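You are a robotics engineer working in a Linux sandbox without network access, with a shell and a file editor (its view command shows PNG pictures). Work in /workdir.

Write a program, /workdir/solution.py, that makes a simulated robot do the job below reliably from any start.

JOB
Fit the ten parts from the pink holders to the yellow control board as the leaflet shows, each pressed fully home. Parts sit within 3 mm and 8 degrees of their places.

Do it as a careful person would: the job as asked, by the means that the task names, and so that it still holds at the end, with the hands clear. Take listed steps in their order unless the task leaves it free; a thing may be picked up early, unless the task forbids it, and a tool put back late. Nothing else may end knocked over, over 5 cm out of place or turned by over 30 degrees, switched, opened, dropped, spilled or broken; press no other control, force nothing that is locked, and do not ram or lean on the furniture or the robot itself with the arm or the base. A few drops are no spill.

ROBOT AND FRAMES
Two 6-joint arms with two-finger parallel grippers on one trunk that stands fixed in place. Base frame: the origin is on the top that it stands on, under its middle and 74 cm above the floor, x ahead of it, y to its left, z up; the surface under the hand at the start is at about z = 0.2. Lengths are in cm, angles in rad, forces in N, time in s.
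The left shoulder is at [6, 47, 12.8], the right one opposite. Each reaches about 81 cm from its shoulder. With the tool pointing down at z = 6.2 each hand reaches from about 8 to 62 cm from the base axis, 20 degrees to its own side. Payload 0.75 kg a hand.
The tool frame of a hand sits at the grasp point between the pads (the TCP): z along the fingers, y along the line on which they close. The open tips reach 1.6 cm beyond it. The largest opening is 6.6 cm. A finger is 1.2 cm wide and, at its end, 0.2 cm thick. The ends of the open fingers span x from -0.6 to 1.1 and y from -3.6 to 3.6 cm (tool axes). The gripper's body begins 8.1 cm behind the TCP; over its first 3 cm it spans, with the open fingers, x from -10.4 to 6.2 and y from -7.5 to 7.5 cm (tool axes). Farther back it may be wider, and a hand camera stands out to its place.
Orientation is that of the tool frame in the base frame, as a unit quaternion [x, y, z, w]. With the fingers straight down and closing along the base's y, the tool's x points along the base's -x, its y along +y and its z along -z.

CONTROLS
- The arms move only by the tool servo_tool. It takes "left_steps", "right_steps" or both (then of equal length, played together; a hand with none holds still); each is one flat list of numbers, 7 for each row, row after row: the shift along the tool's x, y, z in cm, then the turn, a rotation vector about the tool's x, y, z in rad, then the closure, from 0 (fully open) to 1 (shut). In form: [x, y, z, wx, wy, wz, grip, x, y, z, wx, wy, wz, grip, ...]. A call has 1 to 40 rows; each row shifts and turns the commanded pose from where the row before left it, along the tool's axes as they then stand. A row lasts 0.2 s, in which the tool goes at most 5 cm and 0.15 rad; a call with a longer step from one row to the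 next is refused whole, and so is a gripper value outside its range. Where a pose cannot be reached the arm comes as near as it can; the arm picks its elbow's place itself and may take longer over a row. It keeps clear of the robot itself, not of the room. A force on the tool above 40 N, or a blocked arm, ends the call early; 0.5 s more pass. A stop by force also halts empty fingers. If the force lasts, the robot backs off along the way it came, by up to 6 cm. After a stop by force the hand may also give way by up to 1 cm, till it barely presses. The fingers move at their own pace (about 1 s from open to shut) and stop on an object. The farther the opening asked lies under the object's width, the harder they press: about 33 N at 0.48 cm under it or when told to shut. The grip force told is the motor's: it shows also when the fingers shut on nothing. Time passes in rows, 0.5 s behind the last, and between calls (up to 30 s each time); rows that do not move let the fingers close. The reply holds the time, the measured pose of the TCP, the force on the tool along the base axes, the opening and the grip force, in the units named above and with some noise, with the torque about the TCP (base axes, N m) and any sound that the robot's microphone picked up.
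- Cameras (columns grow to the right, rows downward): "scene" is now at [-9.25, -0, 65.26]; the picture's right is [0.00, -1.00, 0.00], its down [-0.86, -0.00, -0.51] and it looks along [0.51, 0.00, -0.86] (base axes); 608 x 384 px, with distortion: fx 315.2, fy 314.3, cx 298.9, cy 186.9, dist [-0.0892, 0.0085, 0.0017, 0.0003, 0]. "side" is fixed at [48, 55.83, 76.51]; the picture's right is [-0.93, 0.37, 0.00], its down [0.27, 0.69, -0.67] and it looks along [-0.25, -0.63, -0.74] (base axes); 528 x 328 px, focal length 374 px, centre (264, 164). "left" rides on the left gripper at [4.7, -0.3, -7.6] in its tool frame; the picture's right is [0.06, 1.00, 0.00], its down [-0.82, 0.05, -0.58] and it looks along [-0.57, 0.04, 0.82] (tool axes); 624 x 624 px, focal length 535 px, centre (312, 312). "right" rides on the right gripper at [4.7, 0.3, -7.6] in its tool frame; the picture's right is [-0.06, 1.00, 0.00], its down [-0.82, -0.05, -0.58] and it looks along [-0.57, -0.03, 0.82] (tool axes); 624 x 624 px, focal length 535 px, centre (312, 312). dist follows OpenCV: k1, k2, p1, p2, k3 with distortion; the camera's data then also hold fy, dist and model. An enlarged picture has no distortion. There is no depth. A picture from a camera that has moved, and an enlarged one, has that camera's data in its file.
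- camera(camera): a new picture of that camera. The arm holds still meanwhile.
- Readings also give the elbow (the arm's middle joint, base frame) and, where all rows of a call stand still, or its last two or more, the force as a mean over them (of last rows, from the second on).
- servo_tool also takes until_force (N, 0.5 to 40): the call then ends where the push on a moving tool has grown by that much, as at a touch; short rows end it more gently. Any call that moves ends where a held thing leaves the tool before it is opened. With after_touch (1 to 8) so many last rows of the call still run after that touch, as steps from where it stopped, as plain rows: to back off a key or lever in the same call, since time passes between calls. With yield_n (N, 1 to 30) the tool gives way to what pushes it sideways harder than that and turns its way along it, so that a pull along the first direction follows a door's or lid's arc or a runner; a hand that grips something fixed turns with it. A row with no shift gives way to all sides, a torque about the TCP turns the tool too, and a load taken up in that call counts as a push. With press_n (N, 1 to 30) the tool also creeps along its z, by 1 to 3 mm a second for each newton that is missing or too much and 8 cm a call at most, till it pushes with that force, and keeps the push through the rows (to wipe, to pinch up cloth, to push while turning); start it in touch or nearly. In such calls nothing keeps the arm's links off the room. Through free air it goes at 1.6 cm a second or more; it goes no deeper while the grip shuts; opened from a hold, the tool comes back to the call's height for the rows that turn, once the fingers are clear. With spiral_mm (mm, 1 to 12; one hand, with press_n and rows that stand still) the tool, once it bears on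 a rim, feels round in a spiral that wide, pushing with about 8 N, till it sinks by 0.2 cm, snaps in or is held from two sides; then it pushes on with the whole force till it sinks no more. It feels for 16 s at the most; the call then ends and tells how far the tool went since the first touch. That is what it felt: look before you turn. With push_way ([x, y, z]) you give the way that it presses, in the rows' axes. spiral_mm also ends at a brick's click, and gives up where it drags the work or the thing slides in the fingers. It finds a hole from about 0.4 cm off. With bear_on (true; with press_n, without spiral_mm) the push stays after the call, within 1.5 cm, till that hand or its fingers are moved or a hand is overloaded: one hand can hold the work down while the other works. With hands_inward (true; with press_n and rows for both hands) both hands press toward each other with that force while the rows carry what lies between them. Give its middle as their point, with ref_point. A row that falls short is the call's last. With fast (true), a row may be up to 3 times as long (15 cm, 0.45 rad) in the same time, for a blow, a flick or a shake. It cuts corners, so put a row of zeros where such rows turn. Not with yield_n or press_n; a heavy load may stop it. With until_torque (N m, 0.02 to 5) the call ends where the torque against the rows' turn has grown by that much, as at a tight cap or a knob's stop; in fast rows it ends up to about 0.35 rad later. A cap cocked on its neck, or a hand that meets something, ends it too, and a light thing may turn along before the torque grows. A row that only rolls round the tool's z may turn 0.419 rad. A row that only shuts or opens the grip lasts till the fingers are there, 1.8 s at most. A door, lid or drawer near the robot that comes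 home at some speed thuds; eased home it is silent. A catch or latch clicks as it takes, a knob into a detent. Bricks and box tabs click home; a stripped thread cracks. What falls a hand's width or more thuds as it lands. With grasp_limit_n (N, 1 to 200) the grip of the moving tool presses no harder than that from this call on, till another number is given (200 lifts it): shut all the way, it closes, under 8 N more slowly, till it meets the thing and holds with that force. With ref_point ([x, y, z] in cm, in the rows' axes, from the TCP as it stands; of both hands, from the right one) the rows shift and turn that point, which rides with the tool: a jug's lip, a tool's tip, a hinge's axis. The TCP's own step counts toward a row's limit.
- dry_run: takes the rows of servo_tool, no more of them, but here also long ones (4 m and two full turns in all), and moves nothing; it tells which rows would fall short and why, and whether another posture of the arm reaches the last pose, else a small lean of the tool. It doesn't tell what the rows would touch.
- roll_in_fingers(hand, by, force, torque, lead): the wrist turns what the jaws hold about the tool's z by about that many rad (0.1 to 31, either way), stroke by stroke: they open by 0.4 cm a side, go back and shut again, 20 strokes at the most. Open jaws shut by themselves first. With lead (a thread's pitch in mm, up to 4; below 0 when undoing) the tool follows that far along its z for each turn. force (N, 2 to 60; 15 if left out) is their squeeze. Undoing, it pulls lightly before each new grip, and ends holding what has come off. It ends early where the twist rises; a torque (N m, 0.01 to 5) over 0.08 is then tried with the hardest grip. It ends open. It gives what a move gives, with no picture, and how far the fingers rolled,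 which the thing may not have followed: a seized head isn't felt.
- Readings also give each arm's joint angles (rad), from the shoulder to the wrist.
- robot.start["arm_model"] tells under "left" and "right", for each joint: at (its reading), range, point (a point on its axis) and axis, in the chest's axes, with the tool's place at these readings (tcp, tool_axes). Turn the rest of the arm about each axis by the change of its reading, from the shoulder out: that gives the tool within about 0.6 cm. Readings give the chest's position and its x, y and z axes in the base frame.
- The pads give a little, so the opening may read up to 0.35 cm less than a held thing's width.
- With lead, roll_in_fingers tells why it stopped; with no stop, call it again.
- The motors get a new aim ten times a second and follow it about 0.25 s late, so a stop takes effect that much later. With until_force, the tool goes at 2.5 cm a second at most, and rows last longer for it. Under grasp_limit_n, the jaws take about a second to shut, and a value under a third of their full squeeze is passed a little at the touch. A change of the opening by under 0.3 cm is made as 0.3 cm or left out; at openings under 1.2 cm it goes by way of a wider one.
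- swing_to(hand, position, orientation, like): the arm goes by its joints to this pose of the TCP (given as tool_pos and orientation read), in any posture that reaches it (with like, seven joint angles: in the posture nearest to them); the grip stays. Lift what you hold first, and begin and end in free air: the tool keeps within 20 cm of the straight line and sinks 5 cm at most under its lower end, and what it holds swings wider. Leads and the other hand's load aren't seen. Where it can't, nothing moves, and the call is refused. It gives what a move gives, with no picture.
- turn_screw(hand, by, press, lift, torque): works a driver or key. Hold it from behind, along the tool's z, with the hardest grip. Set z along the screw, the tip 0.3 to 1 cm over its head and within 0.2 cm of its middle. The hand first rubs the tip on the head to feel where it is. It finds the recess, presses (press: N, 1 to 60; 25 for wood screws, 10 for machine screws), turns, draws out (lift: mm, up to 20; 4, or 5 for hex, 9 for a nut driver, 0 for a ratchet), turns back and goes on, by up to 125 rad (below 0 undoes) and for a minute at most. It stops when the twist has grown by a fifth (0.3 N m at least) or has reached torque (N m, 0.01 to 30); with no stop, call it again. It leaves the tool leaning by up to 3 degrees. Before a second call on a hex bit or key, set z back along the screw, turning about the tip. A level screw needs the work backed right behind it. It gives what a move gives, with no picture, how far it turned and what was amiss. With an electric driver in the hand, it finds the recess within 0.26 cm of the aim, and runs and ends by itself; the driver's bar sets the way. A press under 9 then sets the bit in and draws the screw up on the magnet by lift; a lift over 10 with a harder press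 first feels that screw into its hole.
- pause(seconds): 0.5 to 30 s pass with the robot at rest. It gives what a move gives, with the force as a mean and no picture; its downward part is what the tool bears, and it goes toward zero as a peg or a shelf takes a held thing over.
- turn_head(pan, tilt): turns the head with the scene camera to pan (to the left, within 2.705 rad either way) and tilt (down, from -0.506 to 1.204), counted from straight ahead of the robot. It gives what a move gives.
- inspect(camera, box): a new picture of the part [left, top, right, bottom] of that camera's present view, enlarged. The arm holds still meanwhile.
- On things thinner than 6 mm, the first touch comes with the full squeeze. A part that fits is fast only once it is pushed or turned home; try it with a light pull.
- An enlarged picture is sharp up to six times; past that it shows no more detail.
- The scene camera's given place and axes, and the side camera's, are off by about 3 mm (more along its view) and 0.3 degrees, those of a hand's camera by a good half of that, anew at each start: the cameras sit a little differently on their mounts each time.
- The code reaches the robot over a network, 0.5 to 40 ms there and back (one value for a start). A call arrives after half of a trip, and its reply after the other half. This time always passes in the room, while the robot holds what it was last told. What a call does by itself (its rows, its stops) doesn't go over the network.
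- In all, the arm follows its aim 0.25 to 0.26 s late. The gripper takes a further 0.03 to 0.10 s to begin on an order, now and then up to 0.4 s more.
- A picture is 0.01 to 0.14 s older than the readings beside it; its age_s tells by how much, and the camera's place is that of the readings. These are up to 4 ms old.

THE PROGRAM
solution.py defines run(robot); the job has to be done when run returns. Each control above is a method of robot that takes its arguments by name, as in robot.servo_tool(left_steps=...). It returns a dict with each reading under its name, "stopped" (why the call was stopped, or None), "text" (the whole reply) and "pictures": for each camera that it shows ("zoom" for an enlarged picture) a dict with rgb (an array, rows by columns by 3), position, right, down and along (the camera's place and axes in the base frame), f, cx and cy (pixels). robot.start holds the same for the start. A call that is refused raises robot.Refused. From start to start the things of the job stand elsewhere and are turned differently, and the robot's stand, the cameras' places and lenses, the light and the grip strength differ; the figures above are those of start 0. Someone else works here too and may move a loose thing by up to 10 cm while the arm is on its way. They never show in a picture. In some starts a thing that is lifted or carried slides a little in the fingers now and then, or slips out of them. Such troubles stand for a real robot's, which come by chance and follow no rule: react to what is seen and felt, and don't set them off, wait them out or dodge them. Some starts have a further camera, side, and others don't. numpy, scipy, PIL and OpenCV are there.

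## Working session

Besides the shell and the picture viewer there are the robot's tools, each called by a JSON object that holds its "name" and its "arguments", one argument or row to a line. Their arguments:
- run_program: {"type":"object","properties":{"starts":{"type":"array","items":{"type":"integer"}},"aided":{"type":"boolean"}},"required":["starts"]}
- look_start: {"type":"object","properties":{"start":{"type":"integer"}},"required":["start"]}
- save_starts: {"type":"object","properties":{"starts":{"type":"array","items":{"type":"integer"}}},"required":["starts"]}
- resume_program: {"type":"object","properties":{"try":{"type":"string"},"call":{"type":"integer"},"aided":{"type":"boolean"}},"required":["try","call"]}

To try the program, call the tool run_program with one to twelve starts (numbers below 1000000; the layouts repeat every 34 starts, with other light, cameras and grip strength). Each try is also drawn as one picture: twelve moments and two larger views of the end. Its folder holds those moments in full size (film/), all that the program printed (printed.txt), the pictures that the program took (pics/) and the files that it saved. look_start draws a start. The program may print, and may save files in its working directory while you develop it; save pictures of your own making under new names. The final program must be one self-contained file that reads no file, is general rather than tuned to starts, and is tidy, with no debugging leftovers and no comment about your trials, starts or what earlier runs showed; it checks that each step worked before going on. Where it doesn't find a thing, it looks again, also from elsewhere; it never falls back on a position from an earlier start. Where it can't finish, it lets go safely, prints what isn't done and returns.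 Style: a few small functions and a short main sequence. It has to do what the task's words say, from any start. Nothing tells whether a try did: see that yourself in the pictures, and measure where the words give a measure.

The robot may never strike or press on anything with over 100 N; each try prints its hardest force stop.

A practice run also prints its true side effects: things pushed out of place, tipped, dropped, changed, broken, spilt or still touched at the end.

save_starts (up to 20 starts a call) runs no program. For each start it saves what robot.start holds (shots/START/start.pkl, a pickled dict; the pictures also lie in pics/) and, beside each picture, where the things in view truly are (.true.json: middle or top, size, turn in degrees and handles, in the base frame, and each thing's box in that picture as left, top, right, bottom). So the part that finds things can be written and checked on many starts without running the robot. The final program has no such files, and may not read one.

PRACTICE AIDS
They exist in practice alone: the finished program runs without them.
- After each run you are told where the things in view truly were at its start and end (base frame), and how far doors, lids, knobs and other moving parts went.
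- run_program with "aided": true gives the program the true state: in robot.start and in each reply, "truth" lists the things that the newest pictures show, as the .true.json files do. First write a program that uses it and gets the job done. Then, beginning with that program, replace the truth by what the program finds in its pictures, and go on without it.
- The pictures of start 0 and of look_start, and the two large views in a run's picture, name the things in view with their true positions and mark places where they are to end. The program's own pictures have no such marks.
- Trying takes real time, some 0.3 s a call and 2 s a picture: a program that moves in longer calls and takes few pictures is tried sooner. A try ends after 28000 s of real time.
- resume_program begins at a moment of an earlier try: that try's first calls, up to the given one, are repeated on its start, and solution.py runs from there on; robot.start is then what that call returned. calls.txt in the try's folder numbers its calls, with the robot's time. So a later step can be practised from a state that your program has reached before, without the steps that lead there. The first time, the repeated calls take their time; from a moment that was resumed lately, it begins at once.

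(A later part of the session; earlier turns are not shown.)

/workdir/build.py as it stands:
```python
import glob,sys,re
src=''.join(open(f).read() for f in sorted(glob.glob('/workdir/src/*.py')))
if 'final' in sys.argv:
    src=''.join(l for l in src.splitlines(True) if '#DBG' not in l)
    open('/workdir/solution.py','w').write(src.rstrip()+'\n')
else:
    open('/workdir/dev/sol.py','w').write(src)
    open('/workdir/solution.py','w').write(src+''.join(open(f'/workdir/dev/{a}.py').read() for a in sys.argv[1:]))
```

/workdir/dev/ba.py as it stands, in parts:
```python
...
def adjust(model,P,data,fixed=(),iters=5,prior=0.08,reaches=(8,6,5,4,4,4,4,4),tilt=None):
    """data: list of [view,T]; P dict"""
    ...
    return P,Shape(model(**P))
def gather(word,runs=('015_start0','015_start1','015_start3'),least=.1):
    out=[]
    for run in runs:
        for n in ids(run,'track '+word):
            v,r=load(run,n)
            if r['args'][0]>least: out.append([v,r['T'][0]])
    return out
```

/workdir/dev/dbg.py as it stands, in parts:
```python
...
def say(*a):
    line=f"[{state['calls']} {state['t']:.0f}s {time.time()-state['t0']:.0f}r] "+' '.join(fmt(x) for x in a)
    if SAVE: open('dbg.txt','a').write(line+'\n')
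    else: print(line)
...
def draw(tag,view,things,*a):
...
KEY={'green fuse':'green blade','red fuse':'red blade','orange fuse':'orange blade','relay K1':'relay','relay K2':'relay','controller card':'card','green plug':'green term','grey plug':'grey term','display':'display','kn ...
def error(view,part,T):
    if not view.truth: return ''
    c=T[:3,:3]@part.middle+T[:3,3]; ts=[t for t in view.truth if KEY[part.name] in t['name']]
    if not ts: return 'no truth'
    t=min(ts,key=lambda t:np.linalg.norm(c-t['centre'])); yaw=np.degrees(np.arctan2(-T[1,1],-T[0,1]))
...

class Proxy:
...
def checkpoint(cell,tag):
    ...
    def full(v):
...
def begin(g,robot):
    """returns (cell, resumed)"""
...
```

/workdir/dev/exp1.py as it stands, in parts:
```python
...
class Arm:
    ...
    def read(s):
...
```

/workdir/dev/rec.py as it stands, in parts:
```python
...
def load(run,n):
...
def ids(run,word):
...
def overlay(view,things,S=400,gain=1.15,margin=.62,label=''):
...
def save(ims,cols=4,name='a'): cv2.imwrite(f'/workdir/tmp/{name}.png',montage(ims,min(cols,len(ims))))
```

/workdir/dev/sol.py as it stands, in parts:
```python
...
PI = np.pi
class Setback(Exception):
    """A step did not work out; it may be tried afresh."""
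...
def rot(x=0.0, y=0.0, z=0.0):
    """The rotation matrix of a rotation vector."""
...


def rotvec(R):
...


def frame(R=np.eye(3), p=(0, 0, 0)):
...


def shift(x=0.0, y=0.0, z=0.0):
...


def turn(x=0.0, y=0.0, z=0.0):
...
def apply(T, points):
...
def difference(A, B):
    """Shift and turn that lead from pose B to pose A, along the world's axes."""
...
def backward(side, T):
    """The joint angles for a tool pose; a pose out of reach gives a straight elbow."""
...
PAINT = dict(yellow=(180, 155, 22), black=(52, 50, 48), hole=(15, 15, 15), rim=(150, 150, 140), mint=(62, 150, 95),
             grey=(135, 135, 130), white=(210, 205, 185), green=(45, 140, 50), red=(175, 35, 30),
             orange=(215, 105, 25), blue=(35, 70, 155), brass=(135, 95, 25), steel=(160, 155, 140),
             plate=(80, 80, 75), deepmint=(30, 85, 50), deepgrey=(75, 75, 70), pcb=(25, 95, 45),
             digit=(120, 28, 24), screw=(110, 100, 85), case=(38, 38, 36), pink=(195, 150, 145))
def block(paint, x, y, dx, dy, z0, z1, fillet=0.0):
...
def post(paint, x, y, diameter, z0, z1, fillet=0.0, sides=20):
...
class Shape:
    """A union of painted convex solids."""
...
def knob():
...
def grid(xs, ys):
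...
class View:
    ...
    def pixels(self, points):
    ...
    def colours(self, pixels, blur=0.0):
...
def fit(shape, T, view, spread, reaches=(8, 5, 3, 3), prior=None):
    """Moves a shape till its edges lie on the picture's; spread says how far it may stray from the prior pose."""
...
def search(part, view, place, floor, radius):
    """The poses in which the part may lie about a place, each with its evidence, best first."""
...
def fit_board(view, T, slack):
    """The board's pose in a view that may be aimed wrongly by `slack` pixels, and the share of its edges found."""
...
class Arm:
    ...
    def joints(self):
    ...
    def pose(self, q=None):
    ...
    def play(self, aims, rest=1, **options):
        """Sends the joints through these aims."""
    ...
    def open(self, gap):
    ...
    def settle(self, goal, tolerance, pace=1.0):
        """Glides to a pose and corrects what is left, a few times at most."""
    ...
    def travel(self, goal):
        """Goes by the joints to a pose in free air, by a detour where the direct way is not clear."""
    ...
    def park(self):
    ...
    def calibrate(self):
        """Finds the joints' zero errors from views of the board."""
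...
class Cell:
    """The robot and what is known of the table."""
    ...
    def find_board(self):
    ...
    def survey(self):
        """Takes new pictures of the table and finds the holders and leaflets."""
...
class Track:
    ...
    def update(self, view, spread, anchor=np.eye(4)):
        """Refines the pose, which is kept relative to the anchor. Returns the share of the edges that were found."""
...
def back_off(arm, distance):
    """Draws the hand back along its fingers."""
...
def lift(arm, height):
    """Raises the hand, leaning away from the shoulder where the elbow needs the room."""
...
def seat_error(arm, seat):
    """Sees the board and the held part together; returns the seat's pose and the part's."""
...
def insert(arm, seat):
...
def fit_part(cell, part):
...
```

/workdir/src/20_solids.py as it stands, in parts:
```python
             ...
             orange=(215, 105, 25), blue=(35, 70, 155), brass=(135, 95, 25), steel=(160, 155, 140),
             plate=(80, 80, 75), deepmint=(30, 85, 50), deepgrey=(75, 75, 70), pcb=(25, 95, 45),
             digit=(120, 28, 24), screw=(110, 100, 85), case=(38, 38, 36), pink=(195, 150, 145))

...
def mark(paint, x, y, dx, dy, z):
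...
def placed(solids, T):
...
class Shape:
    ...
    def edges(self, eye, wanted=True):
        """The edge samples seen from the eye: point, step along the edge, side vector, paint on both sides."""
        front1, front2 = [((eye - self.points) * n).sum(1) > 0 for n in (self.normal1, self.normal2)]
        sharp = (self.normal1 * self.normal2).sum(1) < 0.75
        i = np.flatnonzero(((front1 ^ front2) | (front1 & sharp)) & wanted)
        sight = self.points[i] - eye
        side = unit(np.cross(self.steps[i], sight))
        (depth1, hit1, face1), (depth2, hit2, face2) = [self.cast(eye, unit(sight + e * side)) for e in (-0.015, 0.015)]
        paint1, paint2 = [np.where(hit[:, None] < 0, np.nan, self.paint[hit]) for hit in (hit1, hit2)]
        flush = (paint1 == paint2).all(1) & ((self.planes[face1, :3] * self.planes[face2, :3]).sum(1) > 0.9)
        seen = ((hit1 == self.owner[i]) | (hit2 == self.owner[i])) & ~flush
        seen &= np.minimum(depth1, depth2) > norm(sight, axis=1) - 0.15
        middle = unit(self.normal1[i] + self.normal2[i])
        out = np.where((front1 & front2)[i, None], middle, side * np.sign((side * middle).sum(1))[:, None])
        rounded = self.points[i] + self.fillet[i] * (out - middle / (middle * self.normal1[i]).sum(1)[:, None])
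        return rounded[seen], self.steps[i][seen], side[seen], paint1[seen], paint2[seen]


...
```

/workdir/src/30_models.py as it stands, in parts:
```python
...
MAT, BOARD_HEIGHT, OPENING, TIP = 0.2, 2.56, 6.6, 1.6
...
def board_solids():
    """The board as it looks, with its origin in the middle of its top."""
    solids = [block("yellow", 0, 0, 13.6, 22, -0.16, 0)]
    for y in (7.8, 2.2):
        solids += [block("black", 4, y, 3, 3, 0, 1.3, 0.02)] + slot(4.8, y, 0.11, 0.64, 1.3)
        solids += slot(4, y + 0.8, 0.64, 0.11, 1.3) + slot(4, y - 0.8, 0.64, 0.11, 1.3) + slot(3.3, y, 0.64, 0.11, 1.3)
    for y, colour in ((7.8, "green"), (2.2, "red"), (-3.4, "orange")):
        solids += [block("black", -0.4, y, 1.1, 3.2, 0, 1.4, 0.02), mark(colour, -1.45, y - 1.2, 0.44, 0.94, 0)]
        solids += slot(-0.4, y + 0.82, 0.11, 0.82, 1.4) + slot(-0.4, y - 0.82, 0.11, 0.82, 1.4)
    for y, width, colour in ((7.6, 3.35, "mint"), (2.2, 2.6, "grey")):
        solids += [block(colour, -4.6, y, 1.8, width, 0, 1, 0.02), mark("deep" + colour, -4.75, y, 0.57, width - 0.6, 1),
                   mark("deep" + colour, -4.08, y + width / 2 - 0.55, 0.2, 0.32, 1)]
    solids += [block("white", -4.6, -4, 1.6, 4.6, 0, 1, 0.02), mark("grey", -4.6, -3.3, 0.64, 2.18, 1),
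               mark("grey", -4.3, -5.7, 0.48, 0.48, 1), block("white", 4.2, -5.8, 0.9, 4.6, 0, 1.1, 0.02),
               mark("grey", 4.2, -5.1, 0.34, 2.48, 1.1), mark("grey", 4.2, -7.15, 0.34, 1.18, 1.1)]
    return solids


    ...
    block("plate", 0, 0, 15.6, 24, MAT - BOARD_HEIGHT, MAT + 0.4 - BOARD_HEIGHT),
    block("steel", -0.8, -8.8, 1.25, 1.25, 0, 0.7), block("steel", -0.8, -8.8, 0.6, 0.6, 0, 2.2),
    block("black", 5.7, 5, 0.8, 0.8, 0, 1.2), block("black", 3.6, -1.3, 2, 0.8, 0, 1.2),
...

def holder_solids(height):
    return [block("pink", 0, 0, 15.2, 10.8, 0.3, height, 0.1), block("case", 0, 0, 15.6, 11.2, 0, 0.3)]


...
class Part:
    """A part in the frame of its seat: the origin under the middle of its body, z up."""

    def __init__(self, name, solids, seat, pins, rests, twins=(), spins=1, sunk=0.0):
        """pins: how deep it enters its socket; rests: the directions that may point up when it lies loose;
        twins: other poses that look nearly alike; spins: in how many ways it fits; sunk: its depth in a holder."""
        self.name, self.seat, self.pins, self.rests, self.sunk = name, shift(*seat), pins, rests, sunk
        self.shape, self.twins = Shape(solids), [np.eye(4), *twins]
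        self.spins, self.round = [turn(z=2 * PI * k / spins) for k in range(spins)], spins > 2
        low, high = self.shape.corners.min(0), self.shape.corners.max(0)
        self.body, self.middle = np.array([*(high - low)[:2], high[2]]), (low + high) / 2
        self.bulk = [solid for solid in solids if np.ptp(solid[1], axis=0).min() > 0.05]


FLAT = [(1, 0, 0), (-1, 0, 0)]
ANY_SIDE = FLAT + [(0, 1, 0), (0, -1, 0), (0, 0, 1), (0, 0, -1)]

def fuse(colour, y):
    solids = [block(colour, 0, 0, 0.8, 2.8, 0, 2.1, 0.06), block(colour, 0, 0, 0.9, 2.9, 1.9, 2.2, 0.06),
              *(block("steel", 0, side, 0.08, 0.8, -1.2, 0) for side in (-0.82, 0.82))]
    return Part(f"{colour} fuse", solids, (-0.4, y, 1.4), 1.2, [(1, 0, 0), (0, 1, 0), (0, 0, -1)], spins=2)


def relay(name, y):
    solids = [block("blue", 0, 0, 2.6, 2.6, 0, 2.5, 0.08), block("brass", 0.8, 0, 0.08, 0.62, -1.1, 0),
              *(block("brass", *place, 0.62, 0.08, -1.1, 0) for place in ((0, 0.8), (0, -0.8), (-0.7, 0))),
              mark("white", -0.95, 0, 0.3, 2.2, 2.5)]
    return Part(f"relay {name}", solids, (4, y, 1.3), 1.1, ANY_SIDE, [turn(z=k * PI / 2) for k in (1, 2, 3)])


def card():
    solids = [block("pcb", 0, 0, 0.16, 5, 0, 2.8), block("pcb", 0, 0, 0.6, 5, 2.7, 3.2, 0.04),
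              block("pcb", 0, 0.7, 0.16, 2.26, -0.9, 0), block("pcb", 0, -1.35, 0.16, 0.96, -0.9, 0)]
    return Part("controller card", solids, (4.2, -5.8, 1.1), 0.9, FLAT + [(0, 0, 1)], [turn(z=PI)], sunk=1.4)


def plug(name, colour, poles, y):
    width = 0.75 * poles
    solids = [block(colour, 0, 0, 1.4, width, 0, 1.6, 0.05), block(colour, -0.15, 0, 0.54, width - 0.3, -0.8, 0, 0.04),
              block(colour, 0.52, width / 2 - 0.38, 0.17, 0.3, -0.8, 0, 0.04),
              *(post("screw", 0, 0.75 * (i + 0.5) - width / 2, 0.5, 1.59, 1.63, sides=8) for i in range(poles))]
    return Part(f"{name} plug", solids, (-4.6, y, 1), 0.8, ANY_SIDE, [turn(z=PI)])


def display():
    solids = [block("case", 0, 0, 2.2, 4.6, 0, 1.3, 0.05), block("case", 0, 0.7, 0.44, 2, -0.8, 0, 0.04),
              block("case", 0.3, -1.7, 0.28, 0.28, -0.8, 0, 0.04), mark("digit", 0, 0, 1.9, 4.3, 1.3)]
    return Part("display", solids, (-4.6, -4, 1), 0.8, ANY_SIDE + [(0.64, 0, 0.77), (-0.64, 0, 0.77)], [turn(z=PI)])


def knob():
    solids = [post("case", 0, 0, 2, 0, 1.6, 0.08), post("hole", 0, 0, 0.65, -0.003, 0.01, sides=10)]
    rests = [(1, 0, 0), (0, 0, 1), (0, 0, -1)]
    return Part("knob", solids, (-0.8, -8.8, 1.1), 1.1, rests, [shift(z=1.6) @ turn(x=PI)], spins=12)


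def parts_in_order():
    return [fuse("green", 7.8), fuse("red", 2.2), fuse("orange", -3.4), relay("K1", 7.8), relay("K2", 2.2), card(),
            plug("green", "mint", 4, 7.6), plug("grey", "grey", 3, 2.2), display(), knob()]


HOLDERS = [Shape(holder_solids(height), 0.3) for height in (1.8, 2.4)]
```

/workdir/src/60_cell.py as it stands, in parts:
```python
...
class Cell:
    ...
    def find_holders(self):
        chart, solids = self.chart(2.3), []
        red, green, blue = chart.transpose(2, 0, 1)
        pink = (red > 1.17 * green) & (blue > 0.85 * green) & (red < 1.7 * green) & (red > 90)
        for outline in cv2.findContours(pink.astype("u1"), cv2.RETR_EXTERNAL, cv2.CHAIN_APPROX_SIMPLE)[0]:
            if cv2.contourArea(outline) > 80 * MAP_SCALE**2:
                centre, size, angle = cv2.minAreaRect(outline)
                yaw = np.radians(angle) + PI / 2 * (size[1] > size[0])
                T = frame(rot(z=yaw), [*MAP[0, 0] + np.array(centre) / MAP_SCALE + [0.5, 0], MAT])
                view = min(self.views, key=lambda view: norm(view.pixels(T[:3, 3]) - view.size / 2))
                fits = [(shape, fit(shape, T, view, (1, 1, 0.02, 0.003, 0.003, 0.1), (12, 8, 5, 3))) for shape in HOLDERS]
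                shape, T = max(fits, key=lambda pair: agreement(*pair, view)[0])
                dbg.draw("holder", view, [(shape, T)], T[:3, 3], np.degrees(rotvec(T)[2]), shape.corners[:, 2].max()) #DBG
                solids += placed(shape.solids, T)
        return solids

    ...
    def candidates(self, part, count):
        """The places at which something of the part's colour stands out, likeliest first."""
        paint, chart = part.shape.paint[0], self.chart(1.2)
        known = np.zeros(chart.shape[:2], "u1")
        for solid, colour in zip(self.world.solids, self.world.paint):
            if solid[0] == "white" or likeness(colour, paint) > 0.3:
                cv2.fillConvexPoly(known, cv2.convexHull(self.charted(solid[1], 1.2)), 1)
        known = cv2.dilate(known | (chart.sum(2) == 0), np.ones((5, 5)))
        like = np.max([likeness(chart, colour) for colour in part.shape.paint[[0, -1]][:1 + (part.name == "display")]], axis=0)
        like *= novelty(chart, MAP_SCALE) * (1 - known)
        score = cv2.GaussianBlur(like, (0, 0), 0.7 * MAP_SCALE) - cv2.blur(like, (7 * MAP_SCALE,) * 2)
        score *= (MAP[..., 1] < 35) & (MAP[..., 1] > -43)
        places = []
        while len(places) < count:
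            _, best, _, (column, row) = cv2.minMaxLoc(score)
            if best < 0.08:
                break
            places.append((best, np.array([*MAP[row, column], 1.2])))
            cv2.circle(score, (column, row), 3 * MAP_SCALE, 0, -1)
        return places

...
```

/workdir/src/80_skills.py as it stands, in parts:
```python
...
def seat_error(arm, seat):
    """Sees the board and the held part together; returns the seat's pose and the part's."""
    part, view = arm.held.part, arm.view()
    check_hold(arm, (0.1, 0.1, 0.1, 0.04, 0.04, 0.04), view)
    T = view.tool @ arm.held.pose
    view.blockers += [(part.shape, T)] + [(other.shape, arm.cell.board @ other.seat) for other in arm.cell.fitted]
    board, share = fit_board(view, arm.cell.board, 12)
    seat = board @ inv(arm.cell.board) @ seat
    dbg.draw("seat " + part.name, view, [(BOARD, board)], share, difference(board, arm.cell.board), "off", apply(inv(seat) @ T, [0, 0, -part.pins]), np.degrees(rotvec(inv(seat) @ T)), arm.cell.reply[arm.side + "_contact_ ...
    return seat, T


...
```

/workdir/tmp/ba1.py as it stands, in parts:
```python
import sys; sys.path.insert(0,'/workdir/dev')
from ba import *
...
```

View /workdir/tmp/a.png

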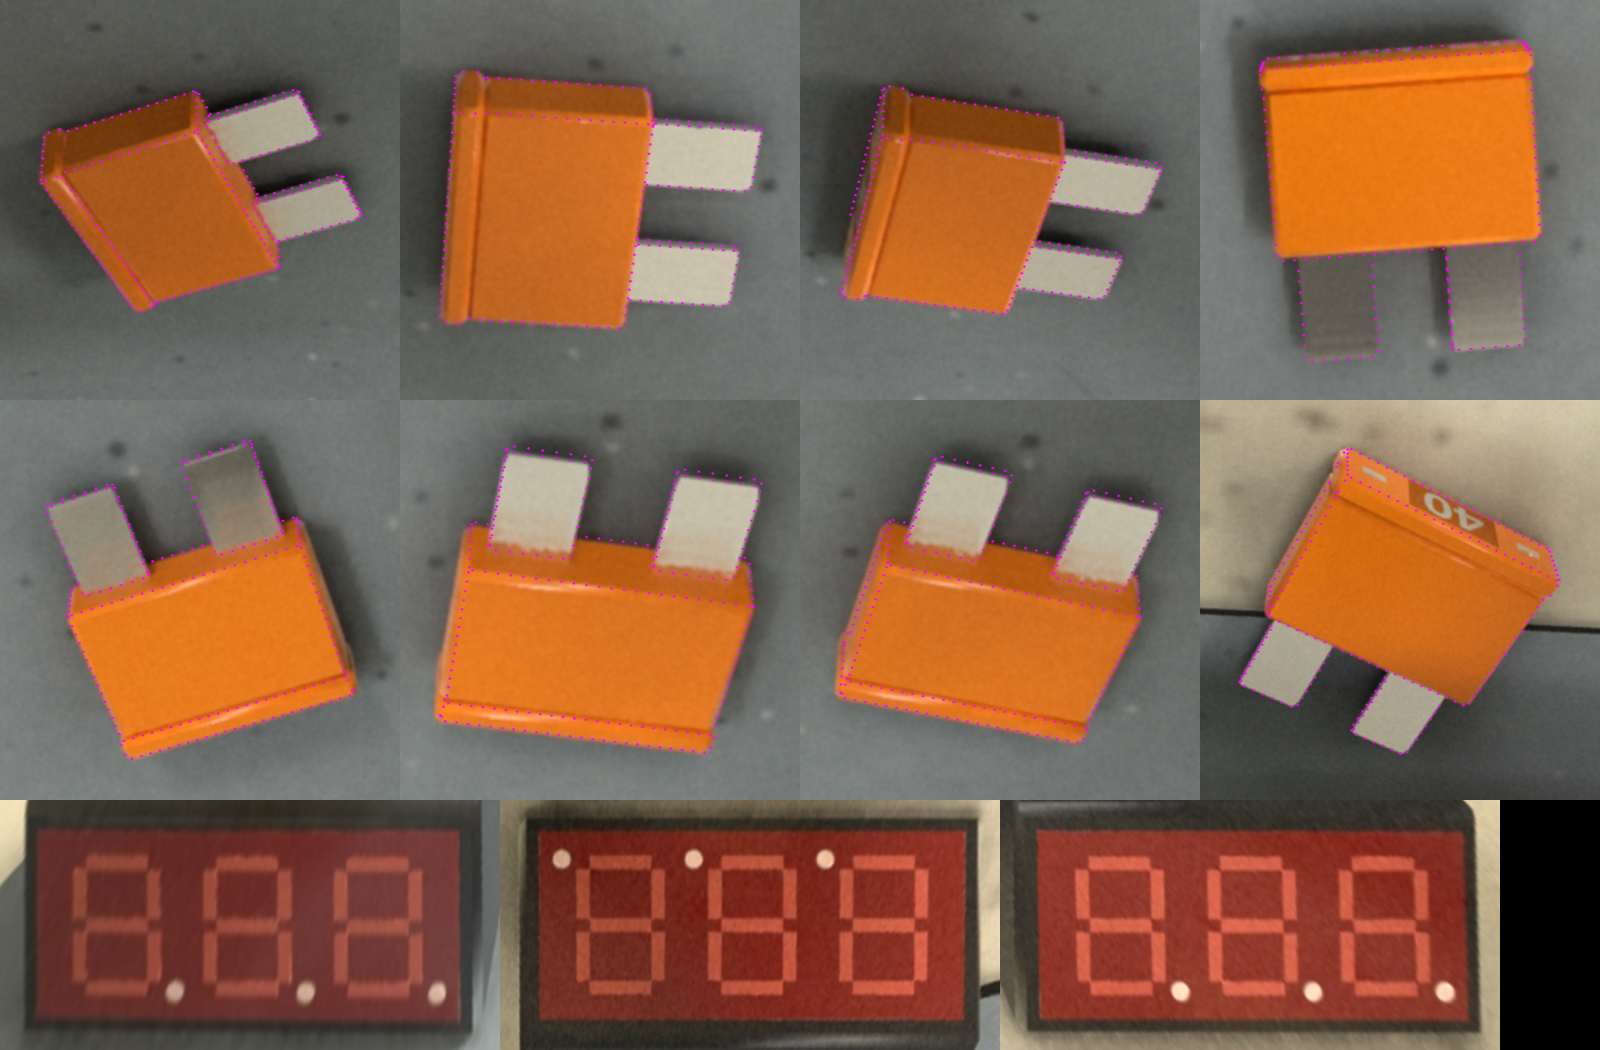

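```bash
cd /workdir; cat > tmp/ba2.py <<'E'
import sys; sys.path.insert(0,'/workdir/dev')
from ba import *
PAINT['bar']=(45,125,60); PAINT['gold']=(150,115,50); PAINT['chip']=(40,32,36)
def m(t,w,c0,c1,ct,cw,cf):
    return [block('pcb',0,0,t,w,0,c0+.1),block('bar',0,0,ct,cw,c0,c1,cf)]
D=[]
for run in ('015_start1','015_start3'):
    for n in ids(run,'track contr'):
        v,r=load(run,n); v.blockers=v.blockers[:2]; T=r['T'][0]@turn(z=PI); yaw=rotvec(T)[2]
        top=apply(T,[0,0,3.0]); T=frame(rot(z=yaw),top-[0,0,3.0]); D.append([v,T])
S=Shape(m(.16,5,2.6,3.25,.6,5,.1))
for d in D: d[1]=fit(S,d[1],d[0],(.3,.3,.3,.01,.01,.05),(25,15,10,6))
P,S=adjust(m,dict(t=.16,w=5,c0=2.6,c1=3.25,ct=.6,cw=5,cf=.1),D,fixed=('cw',),prior=.2,reaches=(12,8,6,5,4,4),iters=6)
ims=[overlay(v,[(S,T)],S=300,gain=1.4) for v,T in D[:5]+D[7:12]]
save(ims,5,'b'); R=[]
for v,T in D:
    e=apply(inv(T),v.eye); print(e,np.degrees(rotvec(T)),T[:3,3])
    if abs(e[0])>7:
        s=np.sign(e[0]); g=grid(np.arange(-3,3,.02),np.arange(3.5,-.5,-.02)); pts=apply(T,np.dstack([np.full(g.shape[:2],.08*s),g[...,0],g[...,1]]))
        im=np.clip(v.colours(v.pixels(pts))[...,::-1]*1.4,0,255).astype('u1').copy(); cv2.putText(im,f'x side {s}',(3,14),0,.5,(255,255,255)); R.append(im)
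        print('colours',v.colours(v.pixels(apply(T,np.array([[[.08*s,0,.2],[.3*s,0,2.9],[0,0,3.25]]])))))
save(R[:5],5,'c')
a=cv2.imread('tmp/b.png'); b=cv2.imread('tmp/c.png'); b=np.pad(b,((0,0),(0,a.shape[1]-b.shape[1]),(0,0))); cv2.imwrite('tmp/a.png',np.vstack([a,b]))
E
python3 tmp/ba2.py
```

```text
0 0.219 t=0.144 w=5.023 c0=2.674 c1=3.317 ct=0.575 cf=0.069
1 0.222 t=0.136 w=5.007 c0=2.621 c1=3.267 ct=0.563 cf=0.077
2 0.239 t=0.133 w=5.011 c0=2.635 c1=3.284 ct=0.558 cf=0.071
3 0.243 t=0.133 w=5.005 c0=2.632 c1=3.290 ct=0.562 cf=0.081
4 0.245 t=0.135 w=5.002 c0=2.628 c1=3.294 ct=0.565 cf=0.090
5 0.245 t=0.136 w=5.001 c0=2.626 c1=3.296 ct=0.566 cf=0.092
sd t=0.015 w=0.023 c0=0.045 c1=0.051 ct=0.015 cf=0.033
[-10.77  -0.21  11.33] [-0.22  0.12 -3.63] [ 41.29 -23.33   1.75]
colours [[[18.77 43.79 20.24]
  [34.86 64.31 36.18]
  [41.   93.23 51.72]]]
[-6.61 -8.64 11.01] [-1.14  0.73 -4.24] [ 41.35 -23.18   1.6 ]
[ -2.18 -10.91  12.92] [ 3.67 -0.82 -2.66] [ 41.63 -22.03   0.87]
[ 4.53 -2.69 15.31] [-0.3  -0.36 -3.53] [ 41.24 -23.32   1.69]
[ 3.08  0.49 15.54] [-0.81 -6.14 -3.46] [ 41.53 -23.34   1.74]
[ 1.79  7.65 16.41] [-5.93  2.34 -2.57] [ 40.82 -24.46   0.66]
[-9.33  5.6  12.  ] [ 0.25  0.89 -3.16] [ 41.35 -23.46   1.62]
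colours [[[31.94 64.65 34.87]
  [36.59 76.39 41.28]
  [35.56 82.14 46.19]]]
[-10.27   2.97  11.5 ] [-0.05  0.41 12.46] [ 28.59 -26.13   1.77]
colours [[[16.97 34.6  15.32]
  [28.57 60.01 30.24]
  [36.88 90.8  48.35]]]
[-7.17 -5.05 13.37] [-0.8   0.68 12.35] [ 28.62 -26.07   1.58]
colours [[[ 44.84  63.67  41.03]
  [ 50.46  92.27  55.18]
  [ 48.25 116.94  66.48]]]
[ -0.27 -10.74  10.27] [-3.54 -0.25 12.43] [ 28.68 -26.9    2.23]
[ 6.23 -6.22 13.5 ] [-0.5  -0.77 12.68] [ 28.46 -26.09   1.6 ]
[ 8.23  0.89 13.49] [-0.2  -0.06 12.56] [ 28.55 -26.2    1.73]
colours [[[ 21.36  41.92  19.03]
  [ 28.6   61.71  36.  ]
  [ 49.66 113.38  66.  ]]]
[ 4.51  7.26 13.34] [ 0.89 -0.28 12.61] [ 28.55 -26.19   1.73]
[-3.81 10.3  11.22] [ 0.83  0.36 12.27] [ 28.58 -26.18   1.71]
```

View /workdir/tmp/a.png

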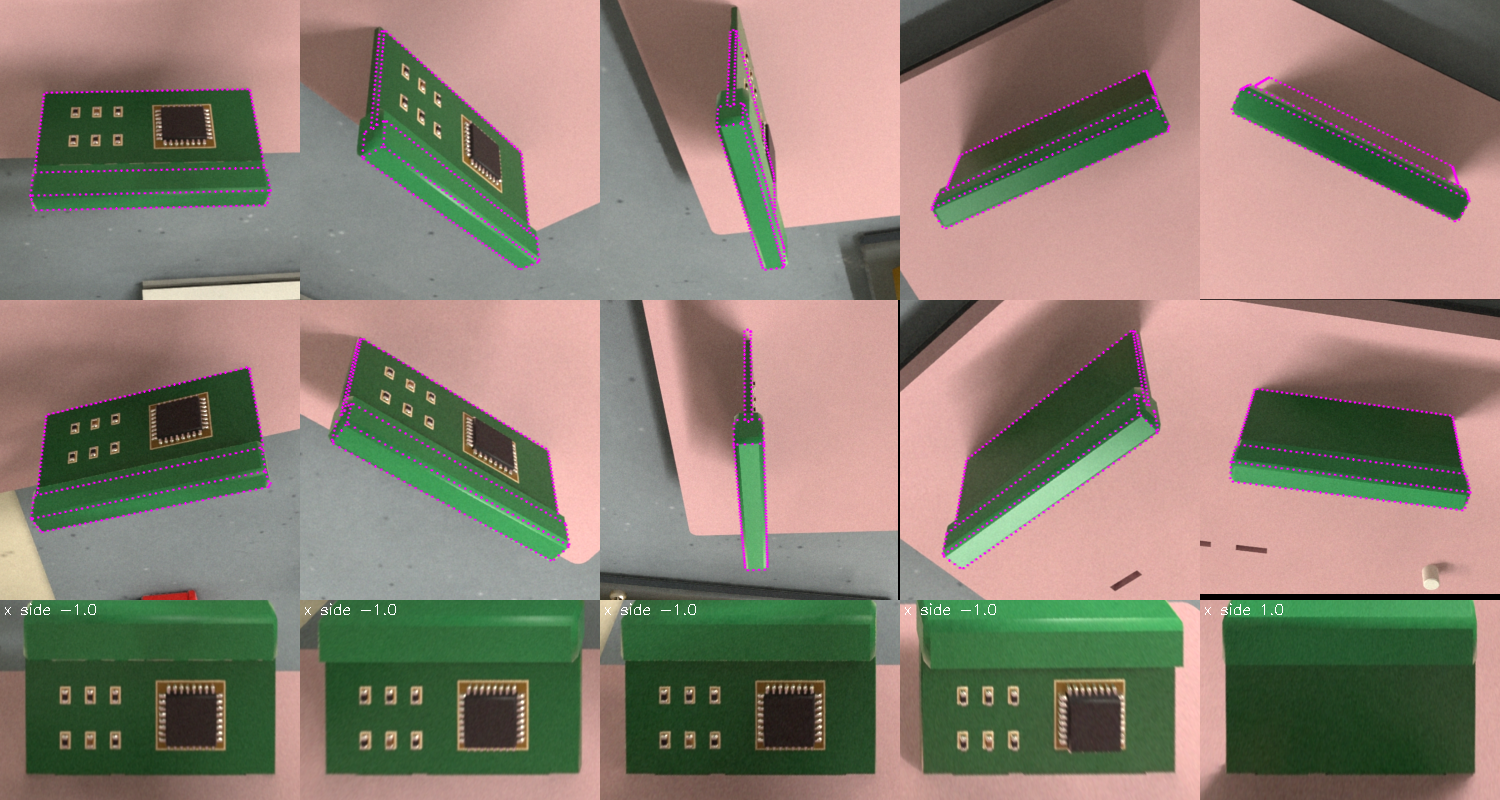

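```bash
cd /workdir; cat > tmp/ba3.py <<'E'
import sys; sys.path.insert(0,'/workdir/dev')
from ba import *
ims=[]
for n in (68,69,71,73,74):
    v,r=load('015_start1',n); ims.append(overlay(v,[(knob().shape,r['T'][0])],S=320,gain=2.2))
def m(x,y,bw,bh,sd,sh): return [post('steel',x,y,bw,0,bh,sides=12),post('steel',x,y,sd,0,sh,sides=12)]
S=Shape(m(-.8,-8.8,1.25,.7,.6,2.2))
for n in ids('015_start3','shaft')[:5]:
    v,r=load('015_start3',n); ims.append(overlay(v,[(S,r['T'][0])],S=320,margin=1))
save(ims,5)
E
python3 tmp/ba3.py
```

```text
(no output)
```

View /workdir/tmp/a.png

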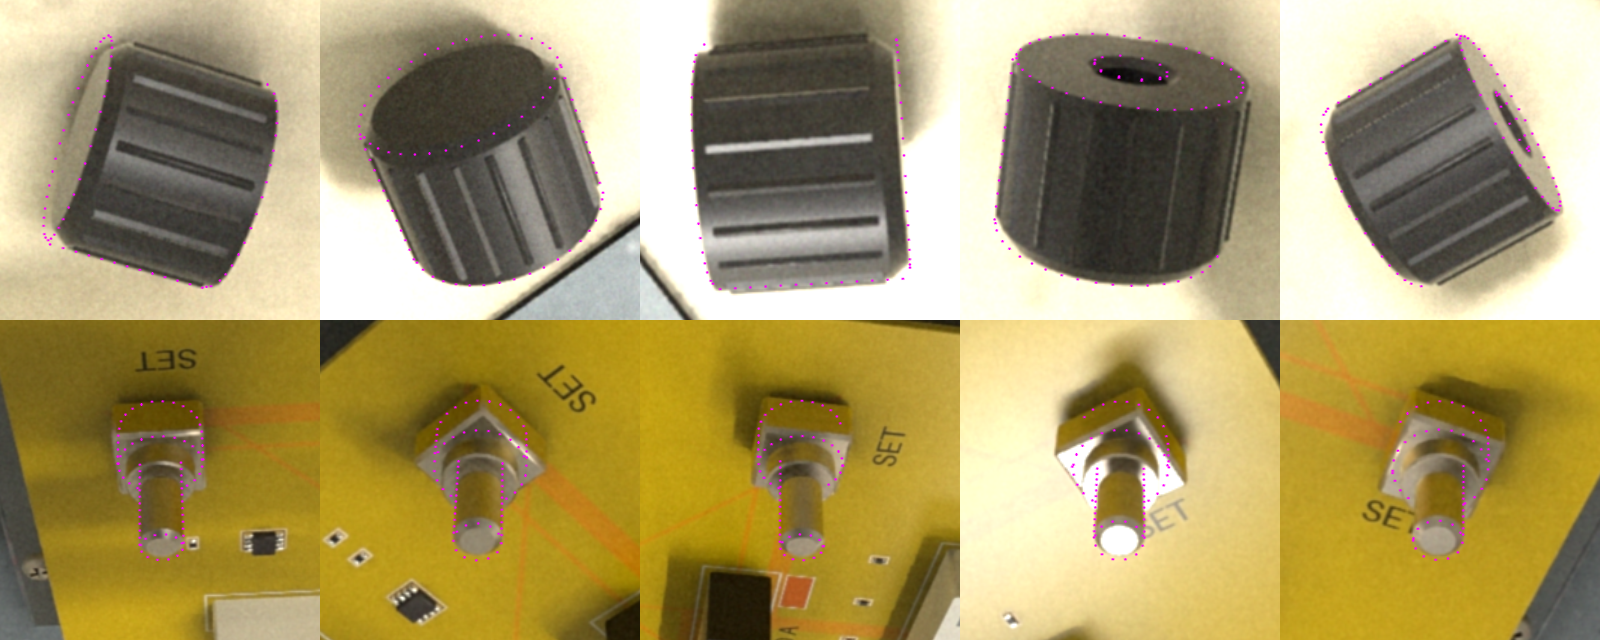

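```bash
cd /workdir; python3 - <<'E'
p='src/20_solids.py'; s=open(p).read()
s=s.replace("""        seen = ((hit1 == self.owner[i]) | (hit2 == self.owner[i])) & ~flush
        seen &= np.minimum(depth1, depth2) > norm(sight, axis=1) - 0.15
""","""        own1, own2, far = hit1 == self.owner[i], hit2 == self.owner[i], norm(sight, axis=1) - 0.15
        seen = (own1 | own2) & ~flush & (own1 | (depth1 > far)) & (own2 | (depth2 > far))
""")
s=s.replace("""pcb=(25, 95, 45),
             digit=(120, 28, 24), screw=(110, 100, 85), case=(38, 38, 36), pink=(195, 150, 145))""","""pcb=(28, 66, 33),
             bar=(42, 100, 54), gold=(150, 115, 60), digit=(120, 28, 24), screw=(110, 100, 85), case=(38, 38, 36),
             pink=(195, 150, 145))""")
open(p,'w').write(s)
p='src/30_models.py'; s=open(p).read()
a=s.index('def fuse(colour'); b=s.index('def parts_in_order')
s=s[:a]+'''def fuse(colour, y):
    solids = [block(colour, 0, 0, 0.8, 2.86, 0, 2.1, 0.1), block(colour, 0, 0, 0.87, 2.9, 1.84, 2.14, 0.07),
              *(block("steel", 0, side, 0.09, 0.81, -1.25, 0) for side in (-0.82, 0.82))]
    return Part(f"{colour} fuse", solids, (-0.4, y, 1.4), [(1, 0, 0), (0, 1, 0), (0, 0, -1)], spins=2)


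def relay(name, y):
    solids = [block("blue", 0, 0, 2.6, 2.6, 0, 2.5, 0.17), block("brass", 0.8, 0, 0.09, 0.62, -1.1, 0),
              *(block("brass", *place, 0.62, 0.09, -1.1, 0) for place in ((0, 0.8), (0, -0.8), (-0.7, 0))),
              mark("white", -0.9, 0, 0.4, 2.2, 2.5)]
    return Part(f"relay {name}", solids, (4, y, 1.3), ANY_SIDE, [turn(z=k * PI / 2) for k in (1, 2, 3)])


def card():
    solids = [block("bar", 0, 0, 0.58, 5, 2.5, 3.3, 0.09), block("pcb", 0, 0, 0.15, 5, 0, 2.6),
              block("pcb", 0, 0.7, 0.15, 2.26, -0.8, 0), block("pcb", 0, -1.35, 0.15, 0.96, -0.8, 0),
              block("gold", -0.07, 0.8, 0.02, 1.4, 0.5, 1.9), block("case", -0.13, 0.8, 0.12, 0.96, 0.72, 1.68),
              *(block("gold", -0.07, y, 0.02, 0.2, z, z + 0.34) for y in (-1.7, -1.2, -0.7) for z in (0.51, 1.43))]
    return Part("controller card", solids, (4.2, -5.8, 1.1), FLAT + [(0, 0, 1)], [turn(z=PI)], sunk=0.8)


def plug(name, colour, poles, y):
    width = 0.75 * poles
    solids = [block(colour, 0, 0, 1.4, width, 0, 1.64, 0.08), block(colour, -0.15, 0, 0.54, width - 0.3, -0.8, 0, 0.02),
              block(colour, 0.52, width / 2 - 0.39, 0.17, 0.3, -0.8, 0, 0.02),
              *(post("screw", 0, 0.75 * (i + 0.5) - width / 2, 0.5, 1.63, 1.67, sides=8) for i in range(poles))]
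    return Part(f"{name} plug", solids, (-4.6, y, 1), ANY_SIDE, [turn(z=PI)])


def display():
    solids = [block("case", 0, 0, 2.2, 4.6, 0, 1.3, 0.04), mark("digit", 0, 0, 1.88, 4.26, 1.3),
              block("case", 0, 0.7, 0.42, 2, -0.8, 0), block("case", 0.31, -1.7, 0.28, 0.28, -0.8, 0),
              *(mark("white", -0.67, y, 0.17, 0.17, 1.303) for y in (0.7, -0.61, -1.92))]
    return Part("display", solids, (-4.6, -4, 1), ANY_SIDE + [(0.64, 0, 0.77), (-0.64, 0, 0.77)], [turn(z=PI)])


def knob():
    body = np.vstack([post("case", 0, 0, 1.96, 0, 1.43)[1], post("case", 0, 0, 1.64, 1, 1.6)[1]])
    solids = [("case", body, 0.0), post("hole", 0, 0, 0.65, -0.003, 0.01, sides=10)]
    rests = [(1, 0, 0), (0, 0, 1), (0, 0, -1)]
    return Part("knob", solids, (-0.8, -8.8, 1.05), rests, [shift(z=1.6) @ turn(x=PI)], spins=12, bore=1.1)


'''+s[b:]
s=s.replace('''    def __init__(self, name, solids, seat, pins, rests, twins=(), spins=1, sunk=0.0):
        """pins: how deep it enters its socket; rests: the directions that may point up when it lies loose;
        twins: other poses that look nearly alike; spins: in how many ways it fits; sunk: its depth in a holder."""
        self.name, self.seat, self.pins, self.rests, self.sunk = name, shift(*seat), pins, rests, sunk
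''','''    def __init__(self, name, solids, seat, rests, twins=(), spins=1, sunk=0.0, bore=0.0):
        """rests: the directions that may point up when it lies loose; twins: other poses that look nearly alike;
        spins: in how many ways it fits; sunk: its depth in a holder; bore: how far it slides onto a shaft."""
        self.name, self.seat, self.rests, self.sunk = name, shift(*seat), rests, sunk
''')
s=s.replace('''        self.bulk = [solid''','''        self.stroke, self.tip = bore or -low[2], np.array([0, 0, low[2]])
        self.bulk = [solid''')
s=s.replace('''def holder_solids(height):
    return [block("pink", 0, 0, 15.2, 10.8, 0.3, height, 0.1), block("case", 0, 0, 15.6, 11.2, 0, 0.3)]''','''HOLDER = Shape([block("pink", 0, 0, 15.2, 10.8, 0.3, 1.8, 0.1), block("case", 0, 0, 15.6, 11.2, 0, 0.3)], 0.3)''')
s=s.replace('''HOLDERS = [Shape(holder_solids(height), 0.3) for height in (1.8, 2.4)]


''','')
s=s.replace('block("steel", -0.8, -8.8, 1.25, 1.25, 0, 0.7)','block("steel", -0.8, -8.8, 1.3, 1.3, 0, 0.7)')
open(p,'w').write(s)
p='src/60_cell.py'; s=open(p).read()
a=s.index('                fits = [(shape, fit'); b=s.index('        return solids',a)
s=s[:a]+'''                T = fit(HOLDER, T, view, (1, 1, 0.02, 0.003, 0.003, 0.1), (12, 8, 5, 3))
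                dbg.draw("holder", view, [(HOLDER, T)], T[:3, 3], np.degrees(rotvec(T)[2])) #DBG
                solids += placed(HOLDER.solids, T)
'''+s[b:]
s=s.replace("[[0, -1]]","[:2]")
open(p,'w').write(s)
E
sed -i 's/part\.pins/part.stroke/g' src/80_skills.py; tail -5 src/30_models.py; python3 build.py
cat > tmp/ba3.py <<'E'
import sys; sys.path.insert(0,'/workdir/dev')
from ba import *
def m(d,h0,d1,h,hd): return [("case",np.vstack([post("case",0,0,d,0,h0)[1],post("case",0,0,d1,1,h)[1]]),0.0),post("hole",0,0,hd,-.003,.01,sides=10)]
D=gather('knob',runs=('015_start1','015_start3')); P,S=adjust(m,dict(d=1.96,h0=1.43,d1=1.64,h=1.6,hd=.65),D,fixed=('h',))
ims=[overlay(v,[(S,T)],S=300,gain=2.2) for v,T in D[::3][:5]]
# holder
def m(a,b,h,f,A,B,H): return [block("pink",0,0,a,b,H,h,f),block("case",0,0,A,B,0,H)]
D=[]
for run in ('015_start0','015_start1','015_start3'):
    for n in ids(run,'holder')[:2]:
        v,r=load(run,n); D.append([v,r['T'][0]])
ims+=[overlay(v,[(HOLDER,T)],S=300) for v,T in D[:5]]
save(ims,5)
E
python3 tmp/ba3.py
```

```text
def parts_in_order():
    return [fuse("green", 7.8), fuse("red", 2.2), fuse("orange", -3.4), relay("K1", 7.8), relay("K2", 2.2), card(),
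            plug("green", "mint", 4, 7.6), plug("grey", "grey", 3, 2.2), display(), knob()]


0 0.433 d=1.996 h0=1.435 d1=1.694 hd=0.675
1 0.451 d=2.011 h0=1.436 d1=1.720 hd=0.684
2 0.487 d=2.017 h0=1.415 d1=1.729 hd=0.683
3 0.506 d=2.016 h0=1.408 d1=1.731 hd=0.676
4 0.509 d=2.016 h0=1.406 d1=1.732 hd=0.672
sd d=0.013 h0=0.017 d1=0.017 hd=0.039
```

View /workdir/tmp/a.png

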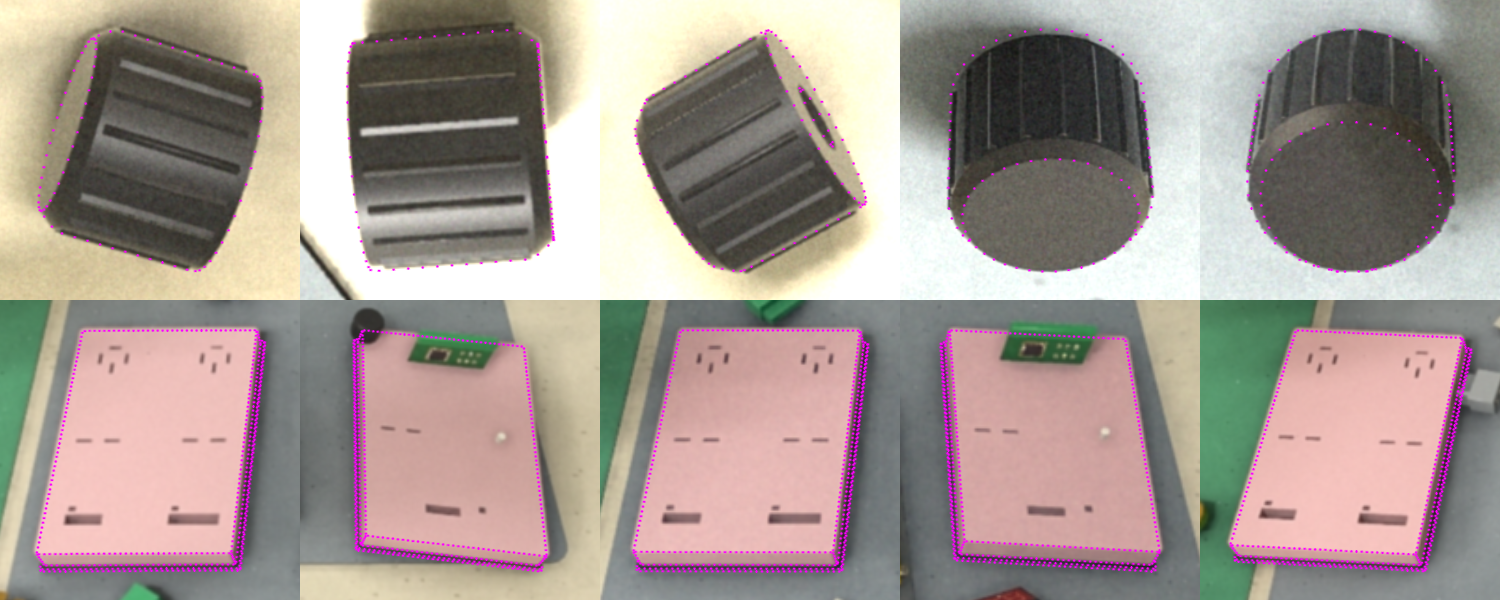

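```bash
cd /workdir; sed -i 's/post("case", 0, 0, 1.96, 0, 1.43)\[1\], post("case", 0, 0, 1.64, 1, 1.6)\[1\]/post("case", 0, 0, 2.01, 0, 1.41)[1], post("case", 0, 0, 1.72, 1, 1.6)[1]/' src/30_models.py
cat > dev/common.py <<'E'

def start_up(robot):
    cell, resumed = dbg.begin(globals(), robot)
    if not resumed:
        cell.find_board(); cell.survey()
        for arm in cell.arms.values():
            arm.calibrate(); arm.park()
        dbg.checkpoint(cell, 'cal')
    return cell

def true_sightings(self, part, count=4):
    truth = self.robot.camera(camera='scene')['truth']
    ts = [t for t in truth if dbg.KEY[part.name] in t['name'] and t['centre'][1] < 32 and (t['centre'][2] < 3.5)]
    if not ts: raise Setback('no truth')
    place = np.array(ts[0]['centre']) + [0.3, 0.1, -0.1]
    view = self.view(place, 6); view.blockers = [(self.world, np.eye(4))]
    found = search(part, view, place, 2.0 if place[2] > 2.3 else MAT, 1.0)[0]
    dbg.draw("sighting " + part.name, view, [(part.shape, found[1])], found[0], dbg.error(view, part, found[1]))
    return [found]
E
cat > dev/e_two.py <<'E'
Cell.sightings = true_sightings
def insert(arm, seat):
    track, part = arm.held, arm.held.part
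    arm.travel(seat @ shift(z=part.stroke + 2.0) @ inv(track.pose))
    dbg.checkpoint(arm.cell, 'hover' + str(arm.cell.parts.index(part)))
    for k, height in enumerate((0.9, 0.3, 0.3, 0.3, 0.3, 0.3)):
        true_seat, T = seat_error(arm, seat)
        off = apply(inv(true_seat) @ T, part.tip)
        if k > 1 and norm(off[:2]) < 0.07: break
        arm.settle(true_seat @ shift(z=part.stroke + height) @ inv(track.pose), 0.1, pace=0.5)
    way = [float(x) for x in -arm.pose()[2, :3]]
    arm.play([], rest=10, press_n=28, spiral_mm=3, push_way=way)
    dbg.say('TEXT', arm.cell.reply['text'].split('time_s')[0], difference(arm.pose(), arm.pose(arm.aim + arm.offset))[:3])
    seat_error(arm, seat)
    arm.play([], rest=15, press_n=30, push_way=way)
    dbg.say('TEXT', arm.cell.reply['text'].split('time_s')[0], difference(arm.pose(), arm.pose(arm.aim + arm.offset))[:3])
    true_seat, T = seat_error(arm, seat)
    arm.aim = arm.joints() - arm.offset
    before = arm.pose()
    arm.open(min(OPENING, arm.gap + 1.2))
    dbg.say('opened', difference(arm.pose(), before)[:3], arm.cell.reply[arm.side + "_contact_force"])
    arm.held = None
    back_off(arm, 4)
    dbg.say('backed', difference(arm.pose(), before)[:3])
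    view = arm.view()
    board, share = fit_board(view, arm.cell.board, 12)
    track.pose = T
    track.update(view, (0.2, 0.2, 0.3, 0.05, 0.05, 0.05))
    dbg.say("SEATED", part.name, difference(inv(board) @ track.pose, inv(arm.cell.board) @ seat))
    lift(arm, 4)
    r = arm.cell.reply; side = arm.side
    arm.cell.reply = arm.cell.robot.swing_to(hand=side, position=r[side + '_tool_pos'], orientation=r[side + '_orientation'])
    T = frame(Rotation.from_quat(r[side + '_orientation']).as_matrix(), r[side + '_tool_pos']); arm.aim = backward(side, T)
    dbg.say('swung', (arm.joints() - arm.offset - arm.aim) * 1e3)

def run(robot):
    cell = start_up(robot)
    for part in cell.parts:
        if part in cell.fitted: continue
        try: fit_part(cell, part)
        except Setback as e:
            dbg.say('SETBACK', e); print(e)
            for arm in cell.arms.values():
                arm.open(OPENING); arm.held = None
                try: lift(arm, 5)
                except Setback: pass
E
python3 build.py common e_two
```

```text
(no output)
```

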